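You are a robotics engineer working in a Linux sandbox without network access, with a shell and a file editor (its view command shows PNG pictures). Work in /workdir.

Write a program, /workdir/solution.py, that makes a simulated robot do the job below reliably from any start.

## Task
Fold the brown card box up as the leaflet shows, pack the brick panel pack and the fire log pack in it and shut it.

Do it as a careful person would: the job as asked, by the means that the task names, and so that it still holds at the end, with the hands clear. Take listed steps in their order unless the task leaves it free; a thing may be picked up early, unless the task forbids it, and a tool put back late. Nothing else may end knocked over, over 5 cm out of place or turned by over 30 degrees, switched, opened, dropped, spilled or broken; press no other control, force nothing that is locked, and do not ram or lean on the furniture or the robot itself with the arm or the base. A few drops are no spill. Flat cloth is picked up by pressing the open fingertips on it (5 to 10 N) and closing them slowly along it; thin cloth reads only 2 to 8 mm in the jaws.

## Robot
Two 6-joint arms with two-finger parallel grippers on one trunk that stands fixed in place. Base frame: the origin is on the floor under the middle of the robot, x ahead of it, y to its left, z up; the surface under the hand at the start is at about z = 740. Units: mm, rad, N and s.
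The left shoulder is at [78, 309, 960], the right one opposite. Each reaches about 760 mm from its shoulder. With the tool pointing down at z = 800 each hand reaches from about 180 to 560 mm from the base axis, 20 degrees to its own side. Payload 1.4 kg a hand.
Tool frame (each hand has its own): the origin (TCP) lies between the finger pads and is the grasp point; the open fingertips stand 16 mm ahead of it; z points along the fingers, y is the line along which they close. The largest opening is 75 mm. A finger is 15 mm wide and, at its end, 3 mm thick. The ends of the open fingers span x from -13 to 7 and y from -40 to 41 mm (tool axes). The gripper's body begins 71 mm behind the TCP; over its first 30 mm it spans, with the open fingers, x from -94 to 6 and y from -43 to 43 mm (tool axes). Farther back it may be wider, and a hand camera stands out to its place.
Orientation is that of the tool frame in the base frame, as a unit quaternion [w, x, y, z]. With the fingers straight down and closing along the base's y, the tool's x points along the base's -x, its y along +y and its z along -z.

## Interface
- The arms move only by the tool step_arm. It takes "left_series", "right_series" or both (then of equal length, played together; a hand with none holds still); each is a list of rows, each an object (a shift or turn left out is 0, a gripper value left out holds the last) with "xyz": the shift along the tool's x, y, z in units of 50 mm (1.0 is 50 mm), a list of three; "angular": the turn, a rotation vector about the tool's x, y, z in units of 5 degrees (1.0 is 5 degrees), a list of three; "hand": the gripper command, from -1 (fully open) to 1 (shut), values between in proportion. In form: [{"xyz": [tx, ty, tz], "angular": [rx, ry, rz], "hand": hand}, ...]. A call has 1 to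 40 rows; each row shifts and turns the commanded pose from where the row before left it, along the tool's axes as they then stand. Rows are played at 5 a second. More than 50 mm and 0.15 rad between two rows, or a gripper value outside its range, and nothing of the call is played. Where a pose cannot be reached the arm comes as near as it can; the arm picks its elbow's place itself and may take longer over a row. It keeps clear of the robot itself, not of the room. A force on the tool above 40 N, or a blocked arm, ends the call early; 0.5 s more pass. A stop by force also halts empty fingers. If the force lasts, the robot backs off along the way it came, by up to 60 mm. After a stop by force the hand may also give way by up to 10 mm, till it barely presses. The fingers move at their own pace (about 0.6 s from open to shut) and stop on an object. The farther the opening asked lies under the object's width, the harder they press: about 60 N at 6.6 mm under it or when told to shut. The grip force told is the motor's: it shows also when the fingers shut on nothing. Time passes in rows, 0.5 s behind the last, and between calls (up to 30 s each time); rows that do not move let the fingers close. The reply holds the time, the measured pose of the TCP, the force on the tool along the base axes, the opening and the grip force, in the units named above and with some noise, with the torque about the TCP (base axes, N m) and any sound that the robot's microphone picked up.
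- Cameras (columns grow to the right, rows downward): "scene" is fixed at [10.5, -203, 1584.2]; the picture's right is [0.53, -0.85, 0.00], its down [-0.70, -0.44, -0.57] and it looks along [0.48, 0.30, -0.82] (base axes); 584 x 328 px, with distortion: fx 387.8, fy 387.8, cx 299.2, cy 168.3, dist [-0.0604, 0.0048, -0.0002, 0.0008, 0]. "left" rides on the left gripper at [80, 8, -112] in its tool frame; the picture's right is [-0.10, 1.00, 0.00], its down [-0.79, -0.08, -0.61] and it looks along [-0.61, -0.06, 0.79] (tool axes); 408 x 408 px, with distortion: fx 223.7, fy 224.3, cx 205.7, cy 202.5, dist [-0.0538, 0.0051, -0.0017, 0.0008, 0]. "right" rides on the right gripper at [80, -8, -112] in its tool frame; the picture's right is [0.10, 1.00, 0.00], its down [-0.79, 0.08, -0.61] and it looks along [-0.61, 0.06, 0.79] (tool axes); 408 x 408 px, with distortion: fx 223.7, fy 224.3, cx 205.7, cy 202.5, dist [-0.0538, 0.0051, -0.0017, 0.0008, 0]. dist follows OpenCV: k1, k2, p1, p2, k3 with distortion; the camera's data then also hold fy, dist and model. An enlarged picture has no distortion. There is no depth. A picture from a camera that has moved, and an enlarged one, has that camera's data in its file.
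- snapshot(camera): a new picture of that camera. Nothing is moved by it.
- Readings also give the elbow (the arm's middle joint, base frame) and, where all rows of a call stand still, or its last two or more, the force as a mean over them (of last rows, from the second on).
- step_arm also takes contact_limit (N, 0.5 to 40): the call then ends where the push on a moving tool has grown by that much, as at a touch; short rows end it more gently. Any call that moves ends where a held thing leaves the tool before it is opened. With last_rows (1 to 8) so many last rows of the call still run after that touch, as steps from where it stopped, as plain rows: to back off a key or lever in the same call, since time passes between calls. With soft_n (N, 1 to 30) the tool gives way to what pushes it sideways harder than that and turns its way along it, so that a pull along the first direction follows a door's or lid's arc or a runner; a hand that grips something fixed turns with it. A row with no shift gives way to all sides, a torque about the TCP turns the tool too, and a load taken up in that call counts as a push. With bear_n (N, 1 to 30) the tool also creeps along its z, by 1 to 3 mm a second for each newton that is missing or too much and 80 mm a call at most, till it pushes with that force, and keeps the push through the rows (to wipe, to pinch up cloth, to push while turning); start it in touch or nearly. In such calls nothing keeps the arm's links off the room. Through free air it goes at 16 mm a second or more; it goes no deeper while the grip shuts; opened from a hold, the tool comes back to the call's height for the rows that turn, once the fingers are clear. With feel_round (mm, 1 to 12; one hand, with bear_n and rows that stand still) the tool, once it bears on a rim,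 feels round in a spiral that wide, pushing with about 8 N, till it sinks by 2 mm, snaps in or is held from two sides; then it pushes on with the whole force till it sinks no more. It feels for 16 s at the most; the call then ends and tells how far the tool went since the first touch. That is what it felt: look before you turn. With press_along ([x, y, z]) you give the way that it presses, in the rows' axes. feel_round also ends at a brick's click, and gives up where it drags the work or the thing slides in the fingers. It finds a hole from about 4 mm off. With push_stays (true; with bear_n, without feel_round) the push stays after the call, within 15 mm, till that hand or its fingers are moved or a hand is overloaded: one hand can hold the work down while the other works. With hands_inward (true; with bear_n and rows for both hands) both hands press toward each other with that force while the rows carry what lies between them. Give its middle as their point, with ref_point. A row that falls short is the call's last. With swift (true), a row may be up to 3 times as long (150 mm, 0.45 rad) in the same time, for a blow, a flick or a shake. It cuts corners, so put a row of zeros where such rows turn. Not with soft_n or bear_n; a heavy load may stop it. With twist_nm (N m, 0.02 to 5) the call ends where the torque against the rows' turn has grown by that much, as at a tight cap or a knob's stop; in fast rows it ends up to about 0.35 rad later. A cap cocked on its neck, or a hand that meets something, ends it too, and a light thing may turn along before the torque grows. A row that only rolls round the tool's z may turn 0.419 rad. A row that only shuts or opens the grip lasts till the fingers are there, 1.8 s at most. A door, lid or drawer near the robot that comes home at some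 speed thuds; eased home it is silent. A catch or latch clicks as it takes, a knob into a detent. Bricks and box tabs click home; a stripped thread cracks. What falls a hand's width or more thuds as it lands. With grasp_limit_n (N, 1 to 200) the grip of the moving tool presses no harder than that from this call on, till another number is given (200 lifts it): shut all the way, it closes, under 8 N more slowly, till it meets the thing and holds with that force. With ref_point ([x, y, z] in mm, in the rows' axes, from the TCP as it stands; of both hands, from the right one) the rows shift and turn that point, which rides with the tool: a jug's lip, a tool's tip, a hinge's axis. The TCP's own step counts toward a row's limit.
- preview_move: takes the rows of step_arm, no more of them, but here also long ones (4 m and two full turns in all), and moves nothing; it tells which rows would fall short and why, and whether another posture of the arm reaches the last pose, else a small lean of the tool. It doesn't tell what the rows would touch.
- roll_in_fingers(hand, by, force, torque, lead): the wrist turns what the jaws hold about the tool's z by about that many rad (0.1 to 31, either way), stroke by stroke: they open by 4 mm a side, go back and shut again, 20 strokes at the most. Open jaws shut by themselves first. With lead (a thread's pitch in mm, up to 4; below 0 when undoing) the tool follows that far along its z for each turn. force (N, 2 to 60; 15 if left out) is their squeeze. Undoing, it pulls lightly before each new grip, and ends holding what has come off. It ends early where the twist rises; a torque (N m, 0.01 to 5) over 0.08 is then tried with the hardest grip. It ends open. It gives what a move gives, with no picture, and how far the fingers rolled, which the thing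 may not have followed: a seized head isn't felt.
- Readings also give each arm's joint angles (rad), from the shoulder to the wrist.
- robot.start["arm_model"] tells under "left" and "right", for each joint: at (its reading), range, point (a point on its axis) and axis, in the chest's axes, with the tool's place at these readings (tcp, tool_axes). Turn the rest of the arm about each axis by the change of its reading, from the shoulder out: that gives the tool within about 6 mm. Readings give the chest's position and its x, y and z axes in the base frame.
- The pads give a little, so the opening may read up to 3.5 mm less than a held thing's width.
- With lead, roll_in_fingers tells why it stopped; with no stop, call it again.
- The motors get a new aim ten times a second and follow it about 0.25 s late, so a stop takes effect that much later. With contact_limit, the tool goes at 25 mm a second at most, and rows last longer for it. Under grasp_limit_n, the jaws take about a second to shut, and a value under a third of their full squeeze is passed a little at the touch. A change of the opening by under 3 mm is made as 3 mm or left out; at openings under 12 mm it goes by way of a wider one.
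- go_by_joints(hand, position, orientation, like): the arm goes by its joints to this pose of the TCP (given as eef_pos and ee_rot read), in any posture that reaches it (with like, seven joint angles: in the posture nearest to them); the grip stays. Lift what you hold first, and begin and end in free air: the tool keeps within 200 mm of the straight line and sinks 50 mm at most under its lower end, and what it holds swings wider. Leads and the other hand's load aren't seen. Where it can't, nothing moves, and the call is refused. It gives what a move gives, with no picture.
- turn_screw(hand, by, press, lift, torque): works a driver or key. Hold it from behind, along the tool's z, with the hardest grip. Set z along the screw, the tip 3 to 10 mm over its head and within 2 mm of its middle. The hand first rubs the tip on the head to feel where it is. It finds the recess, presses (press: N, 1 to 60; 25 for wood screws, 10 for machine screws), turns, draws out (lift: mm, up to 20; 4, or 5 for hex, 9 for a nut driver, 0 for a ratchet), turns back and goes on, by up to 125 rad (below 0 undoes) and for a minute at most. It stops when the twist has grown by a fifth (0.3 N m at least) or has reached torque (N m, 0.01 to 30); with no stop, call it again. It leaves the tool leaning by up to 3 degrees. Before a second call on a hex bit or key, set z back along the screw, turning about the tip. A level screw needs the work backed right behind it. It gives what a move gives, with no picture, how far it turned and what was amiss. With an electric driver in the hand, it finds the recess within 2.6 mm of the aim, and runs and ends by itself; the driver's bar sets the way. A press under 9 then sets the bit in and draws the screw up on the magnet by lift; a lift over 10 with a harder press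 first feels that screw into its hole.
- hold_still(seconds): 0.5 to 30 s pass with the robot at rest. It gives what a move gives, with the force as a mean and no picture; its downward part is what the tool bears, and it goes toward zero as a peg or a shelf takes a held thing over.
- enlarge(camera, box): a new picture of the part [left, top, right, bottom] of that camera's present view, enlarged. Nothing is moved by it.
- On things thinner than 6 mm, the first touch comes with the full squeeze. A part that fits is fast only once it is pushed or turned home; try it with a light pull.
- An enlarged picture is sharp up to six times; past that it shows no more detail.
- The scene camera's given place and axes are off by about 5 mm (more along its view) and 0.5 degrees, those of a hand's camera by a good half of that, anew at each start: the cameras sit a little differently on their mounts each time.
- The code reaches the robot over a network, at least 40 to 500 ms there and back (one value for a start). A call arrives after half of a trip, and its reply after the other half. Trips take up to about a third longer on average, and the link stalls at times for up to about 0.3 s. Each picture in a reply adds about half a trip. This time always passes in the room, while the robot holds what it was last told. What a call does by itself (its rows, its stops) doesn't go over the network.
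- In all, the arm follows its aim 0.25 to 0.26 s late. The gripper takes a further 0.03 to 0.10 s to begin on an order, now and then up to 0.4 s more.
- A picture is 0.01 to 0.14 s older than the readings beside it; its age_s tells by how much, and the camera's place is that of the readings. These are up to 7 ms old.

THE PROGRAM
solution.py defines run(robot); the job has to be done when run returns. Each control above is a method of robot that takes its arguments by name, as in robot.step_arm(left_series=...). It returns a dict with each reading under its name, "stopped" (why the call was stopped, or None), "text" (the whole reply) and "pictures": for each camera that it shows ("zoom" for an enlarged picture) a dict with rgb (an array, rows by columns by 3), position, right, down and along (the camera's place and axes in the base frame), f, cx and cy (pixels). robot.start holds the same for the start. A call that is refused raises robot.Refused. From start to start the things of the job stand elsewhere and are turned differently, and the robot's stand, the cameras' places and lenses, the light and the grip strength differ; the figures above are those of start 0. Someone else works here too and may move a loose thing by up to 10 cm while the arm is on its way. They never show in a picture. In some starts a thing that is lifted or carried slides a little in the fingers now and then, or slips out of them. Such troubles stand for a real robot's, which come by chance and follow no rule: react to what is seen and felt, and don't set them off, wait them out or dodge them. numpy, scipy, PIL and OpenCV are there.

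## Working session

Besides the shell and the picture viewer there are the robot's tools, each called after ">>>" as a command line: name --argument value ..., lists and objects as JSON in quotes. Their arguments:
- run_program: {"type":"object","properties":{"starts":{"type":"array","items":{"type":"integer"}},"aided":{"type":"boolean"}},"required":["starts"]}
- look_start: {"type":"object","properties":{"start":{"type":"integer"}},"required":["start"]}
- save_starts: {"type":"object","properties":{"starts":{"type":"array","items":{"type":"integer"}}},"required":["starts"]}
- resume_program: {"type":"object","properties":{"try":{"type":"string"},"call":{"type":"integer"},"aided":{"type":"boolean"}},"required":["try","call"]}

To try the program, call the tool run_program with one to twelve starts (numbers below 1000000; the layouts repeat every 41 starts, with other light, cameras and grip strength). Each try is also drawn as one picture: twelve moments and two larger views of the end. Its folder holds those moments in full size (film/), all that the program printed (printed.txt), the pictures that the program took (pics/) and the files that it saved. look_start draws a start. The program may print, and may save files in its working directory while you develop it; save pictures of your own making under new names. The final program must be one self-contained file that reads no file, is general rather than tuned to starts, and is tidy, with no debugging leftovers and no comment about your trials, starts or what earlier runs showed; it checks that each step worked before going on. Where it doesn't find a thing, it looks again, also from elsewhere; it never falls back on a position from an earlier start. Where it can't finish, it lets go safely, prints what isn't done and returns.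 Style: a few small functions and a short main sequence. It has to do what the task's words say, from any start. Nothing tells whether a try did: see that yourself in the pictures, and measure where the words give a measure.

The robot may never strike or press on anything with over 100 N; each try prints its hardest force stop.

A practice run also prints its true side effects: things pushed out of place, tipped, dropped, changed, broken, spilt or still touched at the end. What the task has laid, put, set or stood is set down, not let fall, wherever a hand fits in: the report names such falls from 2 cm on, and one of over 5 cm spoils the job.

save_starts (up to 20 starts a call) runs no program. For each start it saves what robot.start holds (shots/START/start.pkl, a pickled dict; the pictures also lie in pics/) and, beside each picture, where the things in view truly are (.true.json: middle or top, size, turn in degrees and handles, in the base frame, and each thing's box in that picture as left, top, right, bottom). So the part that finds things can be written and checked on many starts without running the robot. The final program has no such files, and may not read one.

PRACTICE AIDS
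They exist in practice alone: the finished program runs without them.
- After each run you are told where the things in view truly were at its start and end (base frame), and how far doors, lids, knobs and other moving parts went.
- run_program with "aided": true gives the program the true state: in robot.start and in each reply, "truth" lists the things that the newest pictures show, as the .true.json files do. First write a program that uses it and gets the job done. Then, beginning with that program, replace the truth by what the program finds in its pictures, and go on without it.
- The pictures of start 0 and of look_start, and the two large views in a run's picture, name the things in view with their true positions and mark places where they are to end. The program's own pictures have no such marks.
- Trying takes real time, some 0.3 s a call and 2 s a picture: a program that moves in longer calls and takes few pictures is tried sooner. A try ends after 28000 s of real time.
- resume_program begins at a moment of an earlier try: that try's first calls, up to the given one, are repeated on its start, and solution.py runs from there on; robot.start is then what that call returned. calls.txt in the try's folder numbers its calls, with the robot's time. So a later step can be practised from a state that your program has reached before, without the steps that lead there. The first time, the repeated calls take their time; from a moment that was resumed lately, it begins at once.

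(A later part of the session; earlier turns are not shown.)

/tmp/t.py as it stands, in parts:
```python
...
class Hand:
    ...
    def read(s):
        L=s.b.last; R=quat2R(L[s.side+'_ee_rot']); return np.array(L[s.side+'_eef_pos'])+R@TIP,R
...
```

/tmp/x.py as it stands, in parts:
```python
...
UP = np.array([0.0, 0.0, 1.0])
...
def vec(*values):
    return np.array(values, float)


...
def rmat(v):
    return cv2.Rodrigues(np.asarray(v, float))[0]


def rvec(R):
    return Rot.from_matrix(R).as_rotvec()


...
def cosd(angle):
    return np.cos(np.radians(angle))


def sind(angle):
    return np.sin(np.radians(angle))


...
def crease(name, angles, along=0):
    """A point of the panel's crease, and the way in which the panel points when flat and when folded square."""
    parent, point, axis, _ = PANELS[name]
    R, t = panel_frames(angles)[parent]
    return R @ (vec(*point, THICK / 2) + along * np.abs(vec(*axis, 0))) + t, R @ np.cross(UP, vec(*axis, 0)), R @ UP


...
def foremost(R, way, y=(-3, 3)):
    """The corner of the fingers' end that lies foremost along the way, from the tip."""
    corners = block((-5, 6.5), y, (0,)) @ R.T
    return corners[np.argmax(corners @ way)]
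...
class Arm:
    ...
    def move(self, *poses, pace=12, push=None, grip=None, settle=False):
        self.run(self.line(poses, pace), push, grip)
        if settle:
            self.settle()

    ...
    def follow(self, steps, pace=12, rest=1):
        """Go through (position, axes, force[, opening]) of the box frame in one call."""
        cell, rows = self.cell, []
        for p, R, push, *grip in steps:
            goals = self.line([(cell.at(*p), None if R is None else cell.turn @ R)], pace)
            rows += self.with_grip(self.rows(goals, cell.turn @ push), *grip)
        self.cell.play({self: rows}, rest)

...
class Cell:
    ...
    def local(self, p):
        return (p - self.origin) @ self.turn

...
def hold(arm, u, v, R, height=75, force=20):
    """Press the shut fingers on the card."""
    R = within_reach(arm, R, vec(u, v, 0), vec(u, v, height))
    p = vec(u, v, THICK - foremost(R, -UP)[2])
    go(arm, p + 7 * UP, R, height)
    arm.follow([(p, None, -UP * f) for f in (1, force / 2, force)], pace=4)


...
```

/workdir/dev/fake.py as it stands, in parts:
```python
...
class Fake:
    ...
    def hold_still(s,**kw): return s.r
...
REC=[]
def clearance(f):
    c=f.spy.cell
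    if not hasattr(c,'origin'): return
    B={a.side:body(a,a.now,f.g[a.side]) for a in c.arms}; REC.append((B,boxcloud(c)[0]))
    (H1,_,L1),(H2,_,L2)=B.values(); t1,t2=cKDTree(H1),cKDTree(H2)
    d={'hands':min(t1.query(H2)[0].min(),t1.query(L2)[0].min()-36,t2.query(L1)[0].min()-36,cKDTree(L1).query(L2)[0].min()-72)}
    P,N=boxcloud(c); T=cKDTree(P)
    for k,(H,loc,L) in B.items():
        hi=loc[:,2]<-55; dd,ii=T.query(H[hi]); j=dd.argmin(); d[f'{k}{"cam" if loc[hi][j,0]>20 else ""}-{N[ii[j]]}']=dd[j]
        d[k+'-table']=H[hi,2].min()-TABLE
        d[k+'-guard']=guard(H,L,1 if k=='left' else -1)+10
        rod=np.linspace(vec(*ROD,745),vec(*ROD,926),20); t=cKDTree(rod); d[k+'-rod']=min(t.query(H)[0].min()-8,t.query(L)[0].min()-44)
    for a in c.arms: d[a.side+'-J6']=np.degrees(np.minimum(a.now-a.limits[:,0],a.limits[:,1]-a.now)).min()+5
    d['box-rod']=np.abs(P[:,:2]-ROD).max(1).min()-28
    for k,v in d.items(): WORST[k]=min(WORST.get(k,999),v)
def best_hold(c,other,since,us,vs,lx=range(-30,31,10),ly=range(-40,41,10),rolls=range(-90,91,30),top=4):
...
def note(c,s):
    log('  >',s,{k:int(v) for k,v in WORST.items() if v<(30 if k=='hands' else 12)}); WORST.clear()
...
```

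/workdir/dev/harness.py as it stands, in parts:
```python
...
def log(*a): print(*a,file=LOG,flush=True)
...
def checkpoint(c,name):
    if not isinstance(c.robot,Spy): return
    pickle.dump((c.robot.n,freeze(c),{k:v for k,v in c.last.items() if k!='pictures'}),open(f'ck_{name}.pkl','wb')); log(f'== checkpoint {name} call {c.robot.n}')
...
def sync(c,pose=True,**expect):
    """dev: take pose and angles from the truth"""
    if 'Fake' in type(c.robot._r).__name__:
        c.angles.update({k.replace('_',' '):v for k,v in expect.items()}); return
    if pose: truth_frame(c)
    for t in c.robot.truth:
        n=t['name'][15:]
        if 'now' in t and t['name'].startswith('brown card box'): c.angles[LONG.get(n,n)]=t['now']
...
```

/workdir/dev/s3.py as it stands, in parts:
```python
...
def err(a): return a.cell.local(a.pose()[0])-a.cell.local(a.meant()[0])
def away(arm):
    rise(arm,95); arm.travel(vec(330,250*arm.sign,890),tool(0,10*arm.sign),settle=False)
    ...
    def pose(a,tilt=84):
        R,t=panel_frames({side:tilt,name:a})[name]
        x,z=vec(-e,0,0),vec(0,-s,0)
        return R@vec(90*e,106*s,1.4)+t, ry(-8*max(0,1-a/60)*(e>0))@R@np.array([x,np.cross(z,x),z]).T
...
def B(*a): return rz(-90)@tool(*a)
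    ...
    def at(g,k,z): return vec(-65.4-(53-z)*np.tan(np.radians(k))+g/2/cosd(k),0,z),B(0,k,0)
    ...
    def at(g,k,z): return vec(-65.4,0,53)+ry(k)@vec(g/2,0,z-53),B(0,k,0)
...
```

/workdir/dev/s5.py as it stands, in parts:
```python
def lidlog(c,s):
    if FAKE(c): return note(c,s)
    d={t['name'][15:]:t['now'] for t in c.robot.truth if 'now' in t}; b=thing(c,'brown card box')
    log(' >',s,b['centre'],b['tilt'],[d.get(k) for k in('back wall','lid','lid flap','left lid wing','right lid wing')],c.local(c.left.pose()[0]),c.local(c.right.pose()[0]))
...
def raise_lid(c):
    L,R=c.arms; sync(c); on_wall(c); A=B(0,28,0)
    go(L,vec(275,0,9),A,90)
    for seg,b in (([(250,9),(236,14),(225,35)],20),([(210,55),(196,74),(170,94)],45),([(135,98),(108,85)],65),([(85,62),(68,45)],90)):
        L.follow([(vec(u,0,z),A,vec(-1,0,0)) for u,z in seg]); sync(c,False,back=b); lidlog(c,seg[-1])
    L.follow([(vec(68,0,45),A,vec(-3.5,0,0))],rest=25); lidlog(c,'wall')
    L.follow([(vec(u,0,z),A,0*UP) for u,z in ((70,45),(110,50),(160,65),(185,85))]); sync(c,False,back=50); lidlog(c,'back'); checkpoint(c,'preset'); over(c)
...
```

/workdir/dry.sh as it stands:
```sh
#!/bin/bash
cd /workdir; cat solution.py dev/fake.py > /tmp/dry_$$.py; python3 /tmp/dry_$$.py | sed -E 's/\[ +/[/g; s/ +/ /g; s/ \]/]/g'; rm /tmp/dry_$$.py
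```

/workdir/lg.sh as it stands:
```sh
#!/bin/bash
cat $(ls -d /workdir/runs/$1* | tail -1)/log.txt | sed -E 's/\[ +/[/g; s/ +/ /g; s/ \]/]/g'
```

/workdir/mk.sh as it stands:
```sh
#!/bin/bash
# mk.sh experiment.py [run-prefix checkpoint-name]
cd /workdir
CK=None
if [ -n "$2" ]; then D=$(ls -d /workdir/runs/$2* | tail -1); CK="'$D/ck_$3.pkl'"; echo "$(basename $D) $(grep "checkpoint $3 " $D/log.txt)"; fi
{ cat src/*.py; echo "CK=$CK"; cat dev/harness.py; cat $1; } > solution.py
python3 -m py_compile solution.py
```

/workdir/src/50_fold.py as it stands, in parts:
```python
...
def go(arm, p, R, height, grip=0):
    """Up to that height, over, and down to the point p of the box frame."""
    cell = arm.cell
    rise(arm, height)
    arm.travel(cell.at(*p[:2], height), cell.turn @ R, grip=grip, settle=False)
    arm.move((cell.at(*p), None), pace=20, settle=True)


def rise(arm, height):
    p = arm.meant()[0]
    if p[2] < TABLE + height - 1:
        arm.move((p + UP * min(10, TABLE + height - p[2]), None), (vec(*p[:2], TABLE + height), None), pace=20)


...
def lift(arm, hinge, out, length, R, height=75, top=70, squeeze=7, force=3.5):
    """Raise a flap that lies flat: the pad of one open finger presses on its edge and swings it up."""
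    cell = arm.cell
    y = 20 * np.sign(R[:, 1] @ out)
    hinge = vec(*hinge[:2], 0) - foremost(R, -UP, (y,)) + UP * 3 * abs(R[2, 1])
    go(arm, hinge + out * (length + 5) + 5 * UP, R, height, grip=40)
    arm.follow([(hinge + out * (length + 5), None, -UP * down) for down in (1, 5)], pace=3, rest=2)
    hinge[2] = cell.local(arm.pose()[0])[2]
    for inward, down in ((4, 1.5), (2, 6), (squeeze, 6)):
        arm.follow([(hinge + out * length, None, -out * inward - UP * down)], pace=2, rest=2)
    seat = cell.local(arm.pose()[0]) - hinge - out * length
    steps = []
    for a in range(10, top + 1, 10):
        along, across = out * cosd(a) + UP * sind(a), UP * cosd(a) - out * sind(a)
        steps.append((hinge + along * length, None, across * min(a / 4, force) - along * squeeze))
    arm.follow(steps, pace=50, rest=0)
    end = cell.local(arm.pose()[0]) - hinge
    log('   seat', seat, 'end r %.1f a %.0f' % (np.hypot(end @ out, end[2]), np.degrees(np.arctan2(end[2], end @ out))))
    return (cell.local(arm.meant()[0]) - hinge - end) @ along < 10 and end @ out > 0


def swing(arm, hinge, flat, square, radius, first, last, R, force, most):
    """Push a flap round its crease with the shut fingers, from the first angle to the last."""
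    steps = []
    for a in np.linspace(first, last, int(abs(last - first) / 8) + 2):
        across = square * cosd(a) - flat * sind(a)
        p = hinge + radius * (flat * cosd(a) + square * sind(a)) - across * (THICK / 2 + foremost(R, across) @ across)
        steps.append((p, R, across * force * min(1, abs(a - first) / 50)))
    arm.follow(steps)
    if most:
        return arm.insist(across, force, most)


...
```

```bash
cd /workdir && python3 - <<'EOF'
s=open('src/50_fold.py').read()
s=s.replace("hinge + out * (length + 5) + 5 * UP, R, height, grip=40)","hinge + out * (length + 7) + 5 * UP, R, height, grip=40)").replace("arm.follow([(hinge + out * (length + 5), None","arm.follow([(hinge + out * (length + 7), None")
open('src/50_fold.py','w').write(s)
s=open('dev/fake.py').read()
s=s.replace("""        d[k+'-table']""","""        fi=(loc[:,2]>=-55)&(loc[:,2]<-14); dd,ii=T.query(H[fi]); j=dd.argmin(); d[f'{k}finger-{N[ii[j]]}']=dd[j]+7
        d[k+'-table']""")
open('dev/fake.py','w').write(s)
EOF
cat > dev/s6.py <<'EOF'
def flap(c,arm,name,along,length,R1,R2,last,us,vs,r=34):
    h,f,q=crease(name,c.angles,along); go(arm,h+f*length+60*UP,R1,85); n=len(REC)
    lift(arm,h,f,length,R1,85); rise(arm,85); sync(c,**{name:35})
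    go(arm,h+f*(length+10)+UP*8,R2,85); swing(arm,h,f,q,r,12,last,R2,3,8); sync(c,**{name:0.6*last}); note(c,'rest'); rise(arm,85)
    best_hold(c,c.arms[arm is c.left],n,us,vs,lx=range(-40,41,10),ly=range(-50,1,10),rolls=(-30,0,30,60,90),top=7)
def experiment(c):
    L,R=c.arms; sync(c); c.robot.verbose=False
    flap(c,L,'tuck',0,42.5,B(0,9,0),B(0,20,0),100,(145,160),(0,))
    flap(c,L,'left wing',180,42.3,B(-9,0,-90),B(-12,0,-90),158,(175,),(-55,-40))
    flap(c,L,'right wing',180,42.3,B(9,0,-90),B(8,0,-90),158,(175,),(25,40))
EOF
./mk.sh "dev/s3.py dev/s4.py dev/s5.py dev/s6.py" 043 front; time ./dry.sh | grep -v seat
```

```text
043_start0 == checkpoint front call 285
 > rest {'leftfinger-tuck': 8}
 HOLD right 145 0 (-10, -20, 0) [39. 19.] 55 71
 HOLD right 145 0 (-30, -10, -30) [37. 19.] 47 26
 HOLD right 145 0 (0, -20, 0) [41. 17.] 53 92
 HOLD right 145 0 (10, -20, 0) [42. 16.] 51 114
 HOLD right 160 0 (-10, -30, 0) [41. 17.] 70 69
 HOLD right 160 0 (-30, -20, -30) [39. 16.] 62 26
 HOLD right 145 0 (-20, -10, -30) [30. 22.] 45 49
 > rest {'leftfinger-left wing': 8}
 HOLD right 175 -40 (20, -50, 30) [26. 12.] 74 109
 HOLD right 175 -55 (10, -50, 30) [23. 12.] 72 157
 HOLD right 175 -40 (10, -50, 30) [21. 11.] 65 147
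 HOLD right 175 -40 (10, -40, 60) [32. 10.] 35 173
 HOLD right 175 -55 (0, -40, 60) [32. 10.] 27 173
 HOLD right 175 -55 (10, -40, 60) [46. 9.] 42 159
 HOLD right 175 -40 (10, -50, 60) [36. 8.] 52 171
t recent call last):
 File "/tmp/dry_7232.py", line 687, in run
 try: experiment(c)
 ~~~~~~~~~~^^^
 File "/tmp/dry_7232.py", line 914, in experiment
 flap(c,L,'right wing',180,42.3,B(9,0,-90),B(8,0,-90),158,(175,),(25,40))
 ~~~~^^^^^^^^^^^^^^^^^^^^^^^^^^^^^^^^^^^^^^^^^^^^^^^^^^^^^^^^^^^^^^^^^^^^
 File "/tmp/dry_7232.py", line 908, in flap
 go(arm,h+f*(length+10)+UP*8,R2,85); swing(arm,h,f,q,r,12,last,R2,3,8); sync(c,**{name:0.6*last}); note(c,'rest'); rise(arm,85)
 ~~^^^^^^^^^^^^^^^^^^^^^^^^^^^^^^^^
 File "/tmp/dry_7232.py", line 550, in go
 arm.travel(cell.at(*p[:2], height), cell.turn @ R, grip=grip, settle=False)
 ~~~~~~~~~~^^^^^^^^^^^^^^^^^^^^^^^^^^^^^^^^^^^^^^^^^^^^^^^^^^^^^^^^^^^^^^^^^
 File "/tmp/dry_7232.py", line 320, in travel
 raise Failed(f'the {self.side} arm cannot reach {np.round(p)}')
Failed: the left arm cannot reach [505. 119. 825.]

real	0m9.423s
user	0m9.361s
sys	0m0.142s
```

```bash
cd /workdir && python3 - <<'EOF'
s=open('dev/s6.py').read()
s=s.replace("B(-9,0,-90),B(-12,0,-90)","B(-9,10,-90),B(-12,15,-90)").replace("B(9,0,-90),B(8,0,-90)","B(9,10,-90),B(4,15,-90)")
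open('dev/s6.py','w').write(s)
EOF
./mk.sh "dev/s3.py dev/s4.py dev/s5.py dev/s6.py" 043 front; time ./dry.sh | grep -v seat
```

```text
043_start0 == checkpoint front call 285
 > rest {'leftfinger-tuck': 8}
 HOLD right 145 0 (-10, -20, 0) [39. 19.] 55 71
 HOLD right 145 0 (-30, -10, -30) [37. 19.] 47 26
 HOLD right 145 0 (0, -20, 0) [41. 17.] 53 92
 HOLD right 145 0 (10, -20, 0) [42. 16.] 51 114
 HOLD right 160 0 (-10, -30, 0) [41. 17.] 70 69
 HOLD right 160 0 (-30, -20, -30) [39. 16.] 62 26
 HOLD right 145 0 (-20, -10, -30) [30. 22.] 45 49
 > rest {'leftfinger-left wing': 8}
 HOLD right 175 -55 (0, -30, 60) [36. 15.] 40 163
 HOLD right 175 -40 (10, -40, 30) [28. 16.] 77 137
 HOLD right 175 -40 (0, -30, 60) [23. 16.] 31 159
 HOLD right 175 -40 (20, -50, 30) [53. 12.] 95 109
 HOLD right 175 -55 (10, -50, 30) [49. 12.] 96 157
 HOLD right 175 -40 (0, -40, 60) [32. 11.] 45 158
 HOLD right 175 -55 (10, -40, 30) [34. 10.] 85 122
 > rest {'leftfinger-right wing': 7}
 HOLD right 175 25 (-20, -20, 90) [19. 10.] 42 98
 HOLD right 175 25 (-20, 0, 90) [18. 8.] 30 100
 HOLD right 175 25 (-20, -10, 90) [15. 10.] 41 99
 HOLD right 175 40 (-10, -20, 90) [17. 7.] 25 100
 HOLD right 175 40 (-10, -10, 90) [14. 6.] 24 100
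 HOLD right 175 40 (-10, -30, 90) [16. 6.] 23 99
 HOLD right 175 25 (-30, 0, 60) [12. 5.] 37 27
real	0m12.667s
user	0m12.583s
sys	0m0.173s
```

```bash
cd /workdir && python3 - <<'EOF'
s=open('src/50_fold.py').read()
s=s.replace('''def swing(arm, hinge, flat, square, radius, first, last, R, force, most):''','''def swing(arm, hinge, flat, square, radius, first, last, R0, force, most, R1=None):''')
s=s.replace('''        across = square * cosd(a) - flat * sind(a)
        p = hinge + radius''','''        across = square * cosd(a) - flat * sind(a)
        R = R0 if R1 is None else R0 @ rmat(rvec(R0.T @ R1) * np.clip((a - 50) / 100, 0, 1))
        p = hinge + radius''')
open('src/50_fold.py','w').write(s)
s=open('dev/s6.py').read()
s=s.replace("R1,R2,last,us","R1,R2,R3,last,us").replace("last,R2,3,8)","last,R2,3,8,R3)")
a=s.index("    flap(c,L,'tuck'")
s=s[:a]+"""    c.angles['tuck']=57
    for order in ((0,1),(1,0)):
      c.angles.update({'left wing':0,'right wing':0})
      for i in order:
        log(i)
        if i: flap(c,L,'right wing',180,42.3,B(9,10,-90),B(4,15,-90),B(24,15,-90),158,(175,),(10,25,40,55))
        else: flap(c,L,'left wing',180,42.3,B(-9,10,-90),B(-10,15,-90),B(-26,15,-90),158,(175,),(-55,-40,-25,-10))
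"""
open('dev/s6.py','w').write(s.replace("top=7","top=5"))
EOF
./mk.sh "dev/s3.py dev/s4.py dev/s5.py dev/s6.py" 043 front; time ./dry.sh | grep -v seat
```

```text
043_start0 == checkpoint front call 285
0
 > rest {'leftfinger-left wing': 8}
 HOLD right 175 -40 (0, -30, 60) [39. 16.] 31 159
 HOLD right 175 -25 (10, -30, 60) [40. 15.] 40 129
 HOLD right 175 -55 (0, -30, 60) [47. 15.] 40 163
 HOLD right 175 -10 (10, -40, 60) [31. 14.] 49 143
 HOLD right 175 -40 (10, -40, 30) [28. 16.] 80 137
1
 > rest {'leftfinger-right wing': 7}
 HOLD right 175 25 (-10, -20, 90) [31. 18.] 40 115
 HOLD right 175 25 (-10, -10, 90) [29. 19.] 24 115
 HOLD right 175 10 (-20, -10, 90) [29. 18.] 43 113
 HOLD right 175 40 (0, -20, 90) [29. 15.] 22 116
 HOLD right 175 10 (-20, 0, 90) [33. 14.] 25 115
1
 > rest {'leftfinger-right wing': 7, 'left-J6': 11}
 HOLD right 175 40 (-20, -10, 90) [59. 27.] 54 84
 HOLD right 175 55 (-10, -10, 90) [59. 25.] 39 85
 HOLD right 175 55 (-20, 0, 90) [inf 23.] 24 70
 HOLD right 175 40 (-30, -10, 90) [inf 24.] 63 60
 HOLD right 175 40 (-10, -10, 90) [44. 26.] 32 100
0
 > rest {'left-J6': 11, 'leftfinger-left wing': 8}
 HOLD right 175 -10 (10, -40, 60) [31. 14.] 49 143
 HOLD right 175 -25 (0, -30, 60) [26. 16.] 22 144
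 HOLD right 175 -10 (10, -30, 60) [26. 16.] 31 144
 HOLD right 175 -25 (0, -40, 60) [30. 13.] 41 143
 HOLD right 175 -25 (10, -30, 90) [32. 9.] 25 185
real	0m22.366s
user	0m22.377s
sys	0m0.159s
```

```bash
cd /workdir && python3 - <<'EOF'
s=open('dev/s4.py').read()
a=s.index("def flap"); b=s.index("def experiment")
s=s[:a]+'''def flap(c,arm,name,along,length,R1,R2,R3,last,H,wait,r=34):
    hold(c.arms[arm is c.left],*H,85); note(c,'hold')
    for _ in range(3):
        h,f,q=crease(name,c.angles,along)
        ok=lift(arm,h,f,length,R1,85,squeeze=5.5,force=2.5); note(c,f'lift {ok}'); rise(arm,70); sync(c,**{name:35})
        if ok: break
    assert c.angles[name]>15
    h,f,q=crease(name,c.angles,along)
    go(arm,h+f*(length+10)+UP*8,R2,70)
    short=swing(arm,h,f,q,r,12,last,R2,2.5,6,R3); note(c,f'over {short:.1f} e{err(arm)}'); c.last=c.robot.hold_still(seconds=wait)
    swing(arm,h,f,q,r,last,0.52*last,R2,0,0,R3); sync(c,**{name:0.6*last}); note(c,'rest'); rise(arm,85)
def wings(c):
    L,R=c.arms; sync(c)
    flap(c,L,'right wing',180,42.3,B(9,10,-90),B(4,15,-90),B(24,15,-90),158,(178,45,B(-20,-10,90)),8); away(L)
    flap(c,L,'left wing',180,42.3,B(-9,10,-90),B(-10,15,-90),B(-26,15,-90),158,(178,-22,B(10,-30,60)),8); away(L)
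    flap(c,L,'tuck',0,42.5,B(0,9,0),B(0,20,0),None,100,(150,0,B(0,-22,0)),3); away(L); away(R); checkpoint(c,'wings')
'''+s[b:]
open('dev/s4.py','w').write(s)
s=open('dev/s5.py').read()
a=s.index("    go(L,vec(275,0,9),A,90)"); b=s.index("    L.follow([(vec(68,0,45),A,vec(-3.5")
s=s[:a]+'''    go(L,vec(275,0,14),A,90)
    def under(b,l,d=28,f=64): return 64+51*cosd(b)+118*cosd(b+l)+d*cosd(b+l+f)+4*sind(b+l+f),51*sind(b)+118*sind(b+l)+d*sind(b+l+f)-3*cosd(b+l+f)
    for seg,b in (([under(0,0),under(7,1),under(15,3)],15),([under(23,6),under(30,9)],30),([under(38,12),under(46,15)],46),([under(48,15,0),(152,118),(135,98),(108,85)],65),([(85,62),(68,45)],90)):
        L.follow([(vec(u,0,z),A,vec(-0.7,0,0.5)) for u,z in seg]); sync(c,False,back=b); lidlog(c,np.round(seg[-1]))
    assert c.angles['back']>70
'''+s[b:]
open('dev/s5.py','w').write(s)
EOF
./mk.sh "dev/s3.py dev/s4.py dev/s5.py" 043 front; ./dry.sh | grep -v seat | head -22
```

```text
043_start0 == checkpoint front call 285
 > hold {'hands': 27}
 > lift True {}
 > over -0.1 e[1.2 -0.1 -0.2] {'leftfinger-right wing': 7}
 > rest {}
 > hold {'hands': 26}
 > lift True {}
 > over 0.3 e[-0.3 0.5 0.1] {'leftfinger-left wing': 8}
 > rest {}
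 > hold {}
 > lift True {}
 > over 0.8 e[0.7 -0. 0.3] {'leftfinger-tuck': 8}
 > rest {}
== checkpoint wings call 354
 > held {}
 > [233. 77.] {'leftfinger-tuck': 9}
 > [197. 128.] {}
 > [144. 165.] {}
 > [108 85] {'left-tuck': 0, 'leftfinger-tuck': 7, 'leftfinger-right wing': 11, 'left-right wing': 1}
 > [68 45] {'left-lid': 0, 'leftfinger-lid': 7, 'left-right wing': 0, 'left-tuck': 0}
 > wall {'left-lid': 2}
 > back {'left-lid': 4}
== checkpoint preset call 370
```

>>> resume_program --try "043_start0" --call 285 --aided true

```text
start 0: the program ran to its end; ended at 760 s after 81 calls; force stops 0; side effects: order box lid is still touched; picture: runs/050_start0/film.png
truly, at the start (base frame, mm): brown card box middle [400.0, 26.0, 741.0], turned -66.0 degrees; brick panel pack middle [437.0, -188.0, 748.0], turned -82.0 degrees; brown card box inside top [402.0, 27.0, 743.0], turned -66.0 degrees; fire log pack middle [567.0, -209.0, 748.0], turned -74.0 degrees; brass tie rod middle [555.0, -309.0, 836.0], turned 90.0 degrees; brown card box right front ear middle [359.0, -103.0, 741.0], turned to -0.0 degrees (shut 90.0, open 0.0); brown card box right side middle [441.0, -67.0, 741.0], turned to -0.0 degrees (shut 90.0, open 0.0); stair tread middle [532.0, -420.0, 773.0], turned 96.0 degrees; brown card box inner wall middle [265.0, -32.0, 741.0], turned to -0.0 degrees (shut 90.0, open 0.0); brown card box wall top middle [292.0, -21.0, 741.0], turned to -0.0 degrees (shut 90.0, open 0.0); stair tread middle [653.0, -307.0, 773.0], turned 84.0 degrees; brown card box front wall middle [318.0, -10.0, 741.0], turned to -0.0 degrees (shut 90.0, open 0.0); brown card box right back ear middle [523.0, -31.0, 741.0], turned to 0.0 degrees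 (shut 90.0, open 0.0); brown card box left back ear middle [441.0, 156.0, 741.0], turned to 0.0 degrees (shut 90.0, open 0.0); brown card box left lid wing middle [526.0, 181.0, 741.0], turned to 0.0 degrees (shut 90.0, open 0.0); brown card box back wall middle [483.0, 62.0, 741.0], turned to -0.0 degrees (shut 90.0, open 0.0)
truly, at the end (base frame, mm): brown card box middle [380.0, -57.0, 742.0], turned -1.0 degrees; brick panel pack middle [343.0, -398.0, 748.0], turned 180.0 degrees; brown card box inside top [380.0, -55.0, 743.0], turned -1.0 degrees; fire log pack middle [567.0, -209.0, 748.0], turned -74.0 degrees; brown card box lid middle [383.0, 118.0, 741.0], turned to 0.0 degrees (shut 90.0, open 0.0); brown card box right lid wing middle [467.0, 119.0, 756.0], turned to 49.8 degrees (shut 90.0, open 0.0); brown card box back wall middle [382.0, 33.0, 741.0], turned to -0.0 degrees (shut 90.0, open 0.0); brown card box left lid wing middle [292.0, 122.0, 742.0], turned to 0.0 degrees (shut 90.0, open 0.0); brown card box lid flap middle [384.0, 197.0, 741.0], turned to 0.0 degrees (shut 90.0, open 0.0); brown card box right back ear middle [430.0, 6.0, 767.0], turned to 84.9 degrees (shut 90.0, open 0.0); brown card box left back ear middle [333.0, 8.0, 767.0], turned to 83.1 degrees (shut 90.0, open 0.0); brown card box right side middle [457.0, -58.0, 767.0], turned to 89.1 degrees (shut 90.0, open 0.0); brown card box left side middle [304.0, -56.0, 767.0], turned to 89.1 degrees (shut 90.0, open 0.0); brown card box inner wall middle [380.0, -114.0, 767.0], turned to 90.2 degrees (shut 90.0, open 0.0); brown card box wall top middle [380.0, -118.0, 793.0], turned to 89.0 degrees (shut 90.0, open 0.0)
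truly, parts that move: brown card box right front ear turns from 90 (shut) to 0 (open) degrees: -0 at the start, -0 to -0 on the way, -0 at the end; brown card box right side turns from 90 (shut) to 0 (open) degrees: -0 at the start, -0 to 89.2 on the way, 89.1 at the end; brown card box inner wall turns from 90 (shut) to 0 (open) degrees: -0 at the start, -0 to 90.2 on the way, 90.2 at the end; brown card box wall top turns from 90 (shut) to 0 (open) degrees: -0 at the start, -0 to 89 on the way, 89 at the end; brown card box front wall turns from 90 (shut) to 0 (open) degrees: -0 at the start, -0 to 89.4 on the way, 89.4 at the end; brown card box right back ear turns from 90 (shut) to 0 (open) degrees: 0 at the start, 0 to 84.9 on the way, 84.9 at the end; brown card box left back ear turns from 90 (shut) to 0 (open) degrees: 0 at the start, 0 to 83.2 on the way, 83.1 at the end; brown card box left lid wing turns from 90 (shut) to 0 (open) degrees: 0 at the start, 0 to 0.2 on the way, 0 at the end
```

```bash
cd /workdir && ./lg.sh | sed -E 's/(FW|IW|LB|LF|LS|RB|RS|RF|WT)=[0-9]+ ?//g; s/array//g'
```

```text
 > hold #291 box(381,-56,742;89) 
 seat [-1.2 3.3 -0.6] end r 34.7 a 131
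 > lift False #302 box(381,-56,742;89) RW=4 
 seat [-0.7 3.5 -0.5] end r 40.0 a 57
 > lift True #313 box(381,-56,742;89) RW=54 
 > over 1.4 e[-2.5 -28. -9.8] #323 box(381,-56,742;89) RW=87 
 > rest #325 box(380,-56,742;89) RW=74 
 > hold #333 box(380,-57,742;89) RW=50 
 seat [1.2 -0.6 1.1] end r 44.2 a 99
 > lift False #344 box(380,-57,742;89) RW=50 
 seat [1.1 -1.1 1.4] end r 42.7 a 99
 > lift False #354 box(380,-57,742;89) RW=50 
 seat [1.6 -1.4 1.5] end r 43.7 a 100
 > lift False #365 box(380,-57,742;89) RW=50 
Traceback (most recent call last):
 File "solution.py", line 688, in run
 try: experiment(c)
 ~~~~~~~~~~^^^
 File "solution.py", line 906, in experiment
 for f in stages[CK.split('ck_')[1][:-4]]: f(c)
 ~^^^
 File "solution.py", line 855, in wings
 flap(c,L,'left wing',180,42.3,B(-9,10,-90),B(-10,15,-90),B(-26,15,-90),158,(178,-22,B(10,-30,60)),8); away(L)
 ~~~~^^^^^^^^^^^^^^^^^^^^^^^^^^^^^^^^^^^^^^^^^^^^^^^^^^^^^^^^^^^^^^^^^^^^^^^^^^^^^^^^^^^^^^^^^^^^^^^^
 File "solution.py", line 847, in flap
 assert c.angles[name]>15
 ^^^^^^^^^^^^^^^^^
AssertionError
```

```bash
cd /workdir && cat > dev/s6.py <<'EOF'
def probe(c,arm,name,along,length,R,squeeze,tn):
    hinge,out,q=crease(name,c.angles,along); y = 20 * np.sign(R[:, 1] @ out)
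    hinge = vec(*hinge[:2], 0) - foremost(R, -UP, (y,)) + UP * 3 * abs(R[2, 1])
    arm.move((c.at(*(hinge + out * (length + 8) + 12 * UP)),c.turn@R)); arm.move((c.at(*(hinge + out * (length + 8) + 5 * UP)),None))
    arm.follow([(hinge + out * (length + 7), None, -UP * down) for down in (1, 5)], pace=3, rest=2)
    z0=hinge[2]; hinge[2] = c.local(arm.pose()[0])[2]
    for inward, down in ((4, 1.5), (2, 6), (squeeze, 6)):
        arm.follow([(hinge + out * length, None, -out * inward - UP * down)], pace=2, rest=2)
    def st():
        e=c.local(arm.pose()[0])-hinge; w=[t['now'] for t in c.robot.truth if t['name'].endswith(tn)]
        return f"({e@out-length:.1f},{e[2]:.1f}|{length*sind(w[0]) if w else -9:.1f} F{-np.array(c.last[arm.side+'_force'])@c.turn@-out:.0f})"
    o=[f'z{hinge[2]-z0:.1f}',st()]
    for a,f in ((0,-2),(2,0),(5,1),(9,1.5)):
        along, across = out * cosd(a) + UP * sind(a), UP * cosd(a) - out * sind(a)
        arm.follow([(hinge + along * length, None, across * f - along * squeeze)],pace=50,rest=1); o.append(st())
    arm.follow([(hinge+out*(length+8)+12*UP,None,0*UP)])
    return ' '.join(o)
def experiment(c):
    L,R=c.arms; sync(c); c.robot.verbose=False
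    hold(R,178,-22,B(10,-30,60),85,25); note(c,f'hold {err(R)}')
    go(L,vec(180,120,20),B(-6,0,-90),85,grip=40)
    for a,sq in (((-6,0,-90),5.5),((-9,10,-90),5.5),((-9,0,-90),5.5),((-3,0,-90),5.5),((-14,0,-90),5.5),((-6,0,-90),9),((-9,10,-90),9),((-9,-8,-90),5.5)):
        log(a,sq,probe(c,L,'left wing',180,42.3,B(*a),sq,'left lid wing')); sync(c)
    note(c,'end')
EOF
./mk.sh "dev/s3.py dev/s4.py dev/s5.py dev/s6.py" 043 front
```

```text
043_start0 == checkpoint front call 285
```

>>> resume_program --try "043_start0" --call 285 --aided true

```text
start 0: the program ran to its end; ended at 626 s after 8 calls; force stops 0; side effects: order box lid is still touched; picture: runs/051_start0/film.png
truly, at the start (base frame, mm): brown card box middle [400.0, 26.0, 741.0], turned -66.0 degrees; brick panel pack middle [437.0, -188.0, 748.0], turned -82.0 degrees; brown card box inside top [402.0, 27.0, 743.0], turned -66.0 degrees; fire log pack middle [567.0, -209.0, 748.0], turned -74.0 degrees; brass tie rod middle [555.0, -309.0, 836.0], turned 90.0 degrees; brown card box right front ear middle [359.0, -103.0, 741.0], turned to -0.0 degrees (shut 90.0, open 0.0); brown card box right side middle [441.0, -67.0, 741.0], turned to -0.0 degrees (shut 90.0, open 0.0); stair tread middle [532.0, -420.0, 773.0], turned 96.0 degrees; brown card box inner wall middle [265.0, -32.0, 741.0], turned to -0.0 degrees (shut 90.0, open 0.0); brown card box wall top middle [292.0, -21.0, 741.0], turned to -0.0 degrees (shut 90.0, open 0.0); stair tread middle [653.0, -307.0, 773.0], turned 84.0 degrees; brown card box front wall middle [318.0, -10.0, 741.0], turned to -0.0 degrees (shut 90.0, open 0.0); brown card box right back ear middle [523.0, -31.0, 741.0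], turned to 0.0 degrees (shut 90.0, open 0.0); brown card box left back ear middle [441.0, 156.0, 741.0], turned to 0.0 degrees (shut 90.0, open 0.0); brown card box left lid wing middle [526.0, 181.0, 741.0], turned to 0.0 degrees (shut 90.0, open 0.0); brown card box back wall middle [483.0, 62.0, 741.0], turned to -0.0 degrees (shut 90.0, open 0.0)
truly, at the end (base frame, mm): brown card box middle [381.0, -56.0, 742.0], turned -1.0 degrees; brick panel pack middle [343.0, -398.0, 748.0], turned 180.0 degrees; brown card box inside top [381.0, -54.0, 743.0], turned -1.0 degrees; fire log pack middle [567.0, -209.0, 748.0], turned -74.0 degrees; brown card box lid middle [384.0, 118.0, 741.0], turned to 0.0 degrees (shut 90.0, open 0.0); brown card box right lid wing middle [475.0, 119.0, 742.0], turned to 0.1 degrees (shut 90.0, open 0.0); brown card box back wall middle [382.0, 34.0, 741.0], turned to -0.0 degrees (shut 90.0, open 0.0); brown card box lid flap middle [385.0, 198.0, 741.0], turned to 0.0 degrees (shut 90.0, open 0.0); brown card box left lid wing middle [293.0, 123.0, 742.0], turned to 0.2 degrees (shut 90.0, open 0.0); brown card box right back ear middle [430.0, 6.0, 767.0], turned to 84.9 degrees (shut 90.0, open 0.0); brown card box left back ear middle [333.0, 9.0, 767.0], turned to 83.2 degrees (shut 90.0, open 0.0); brown card box right side middle [458.0, -58.0, 767.0], turned to 89.2 degrees (shut 90.0, open 0.0); brown card box left side middle [304.0, -55.0, 767.0], turned to 89.2 degrees (shut 90.0, open 0.0); brown card box inner wall middle [380.0, -113.0, 767.0], turned to 90.2 degrees (shut 90.0, open 0.0); brown card box wall top middle [380.0, -117.0, 793.0], turned to 89.0 degrees (shut 90.0, open 0.0)
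truly, parts that move: brown card box right front ear turns from 90 (shut) to 0 (open) degrees: -0 at the start, -0 to -0 on the way, -0 at the end; brown card box right side turns from 90 (shut) to 0 (open) degrees: -0 at the start, -0 to 89.2 on the way, 89.2 at the end; brown card box inner wall turns from 90 (shut) to 0 (open) degrees: -0 at the start, -0 to 90.2 on the way, 90.2 at the end; brown card box wall top turns from 90 (shut) to 0 (open) degrees: -0 at the start, -0 to 89 on the way, 89 at the end; brown card box front wall turns from 90 (shut) to 0 (open) degrees: -0 at the start, -0 to 89.4 on the way, 89.4 at the end; brown card box right back ear turns from 90 (shut) to 0 (open) degrees: 0 at the start, 0 to 84.9 on the way, 84.9 at the end; brown card box left back ear turns from 90 (shut) to 0 (open) degrees: 0 at the start, 0 to 83.2 on the way, 83.2 at the end; brown card box left lid wing turns from 90 (shut) to 0 (open) degrees: 0 at the start, 0 to 0.2 on the way, 0.2 at the end
```

```bash
cd /workdir && ./lg.sh | sed -E 's/(FW|IW|LB|LF|LS|RB|RS|RF|WT)=[0-9]+ ?//g; s/array//g'
```

```text
 > hold [-8.3 5.9 -10.5] #292 box(381,-56,742;89) 
#293 626s L[185.2 112.9 89.3] e[5.2 -7.1 4.3] w39.9 box(381,-56,742;89) left hand out of reach, approached as far as the arm can: row 17 (row 17: the arm would meet the other arm; short by 6.0 mm and 0.052 rad)
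 File "solution.py", line 688, in run
 try: experiment(c)
 ~~~~~~~~~~^^^
 File "solution.py", line 927, in experiment
 go(L,vec(180,120,20),B(-6,0,-90),85,grip=40)
 ~~^^^^^^^^^^^^^^^^^^^^^^^^^^^^^^^^^^^^^^^^^^
 File "solution.py", line 550, in go
 arm.travel(cell.at(*p[:2], height), cell.turn @ R, grip=grip, settle=False)
 ~~~~~~~~~~^^^^^^^^^^^^^^^^^^^^^^^^^^^^^^^^^^^^^^^^^^^^^^^^^^^^^^^^^^^^^^^^^
 File "solution.py", line 321, in travel
 self.run(self.sweep(q), grip=grip, rest=2)
 ~~~~~~~~^^^^^^^^^^^^^^^^^^^^^^^^^^^^^^^^^^
 File "solution.py", line 280, in run
 self.cell.play({self: self.with_grip(self.rows(goals, push), grip)}, rest)
 ~~~~~~~~~~~~~~^^^^^^^^^^^^^^^^^^^^^^^^^^^^^^^^^^^^^^^^^^^^^^^^^^^^^^^^^^^^
 File "solution.py", line 380, in play
 raise Failed('a move was stopped: ' + stop)
<run_path>.Failed: a move was stopped: out of reach
```

```bash
cd /workdir && ls && cat mk.sh dry.sh lg.sh off.sh && wc -l src/*.py dev/*.py
```

```text
__pycache__
dev
dry.sh
geo0.py
lg.sh
mk.sh
off.sh
pics
runs
shots
solution.py
src
start0
#!/bin/bash
# mk.sh experiment.py [run-prefix checkpoint-name]
cd /workdir
CK=None
if [ -n "$2" ]; then D=$(ls -d /workdir/runs/$2* | tail -1); CK="'$D/ck_$3.pkl'"; echo "$(basename $D) $(grep "checkpoint $3 " $D/log.txt)"; fi
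{ cat src/*.py; echo "CK=$CK"; cat dev/harness.py; cat $1; } > solution.py
python3 -m py_compile solution.py
#!/bin/bash
cd /workdir; cat solution.py dev/fake.py > /tmp/dry_$$.py; python3 /tmp/dry_$$.py | sed -E 's/\[ +/[/g; s/ +/ /g; s/ \]/]/g'; rm /tmp/dry_$$.py
#!/bin/bash
cat $(ls -d /workdir/runs/$1* | tail -1)/log.txt | sed -E 's/\[ +/[/g; s/ +/ /g; s/ \]/]/g'
#!/bin/bash
# run a script offline with the library
cd /workdir; { cat src/*.py; echo "CK=None"; cat dev/harness.py dev/plot.py; cat "$@"; } > /tmp/off_$$.py; python3 /tmp/off_$$.py; rm /tmp/off_$$.py
   55 src/00_head.py
   68 src/05_model.py
   23 src/08_hand.py
  204 src/10_arm.py
   47 src/20_cell.py
  133 src/30_calib.py
  103 src/50_fold.py
   32 dev/base0.py
   61 dev/base1.py
   16 dev/e1.py
   10 dev/e10.py
   18 dev/e2.py
   20 dev/e3.py
   19 dev/e4.py
    5 dev/e5.py
   28 dev/e6.py
   29 dev/e7.py
   29 dev/e8.py
   35 dev/e9.py
  111 dev/fake.py
   46 dev/flatfit.py
   18 dev/g1.py
   18 dev/g2.py
    4 dev/h1.py
   24 dev/h2.py
   67 dev/harness.py
   21 dev/kin.py
   49 dev/model.py
   11 dev/plot.py
   34 dev/s1.py
   41 dev/s2.py
  133 dev/s3.py
   26 dev/s4.py
   46 dev/s5.py
   24 dev/s6.py
   10 dev/sheet.py
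   16 dev/v1.py
 1634 total
```

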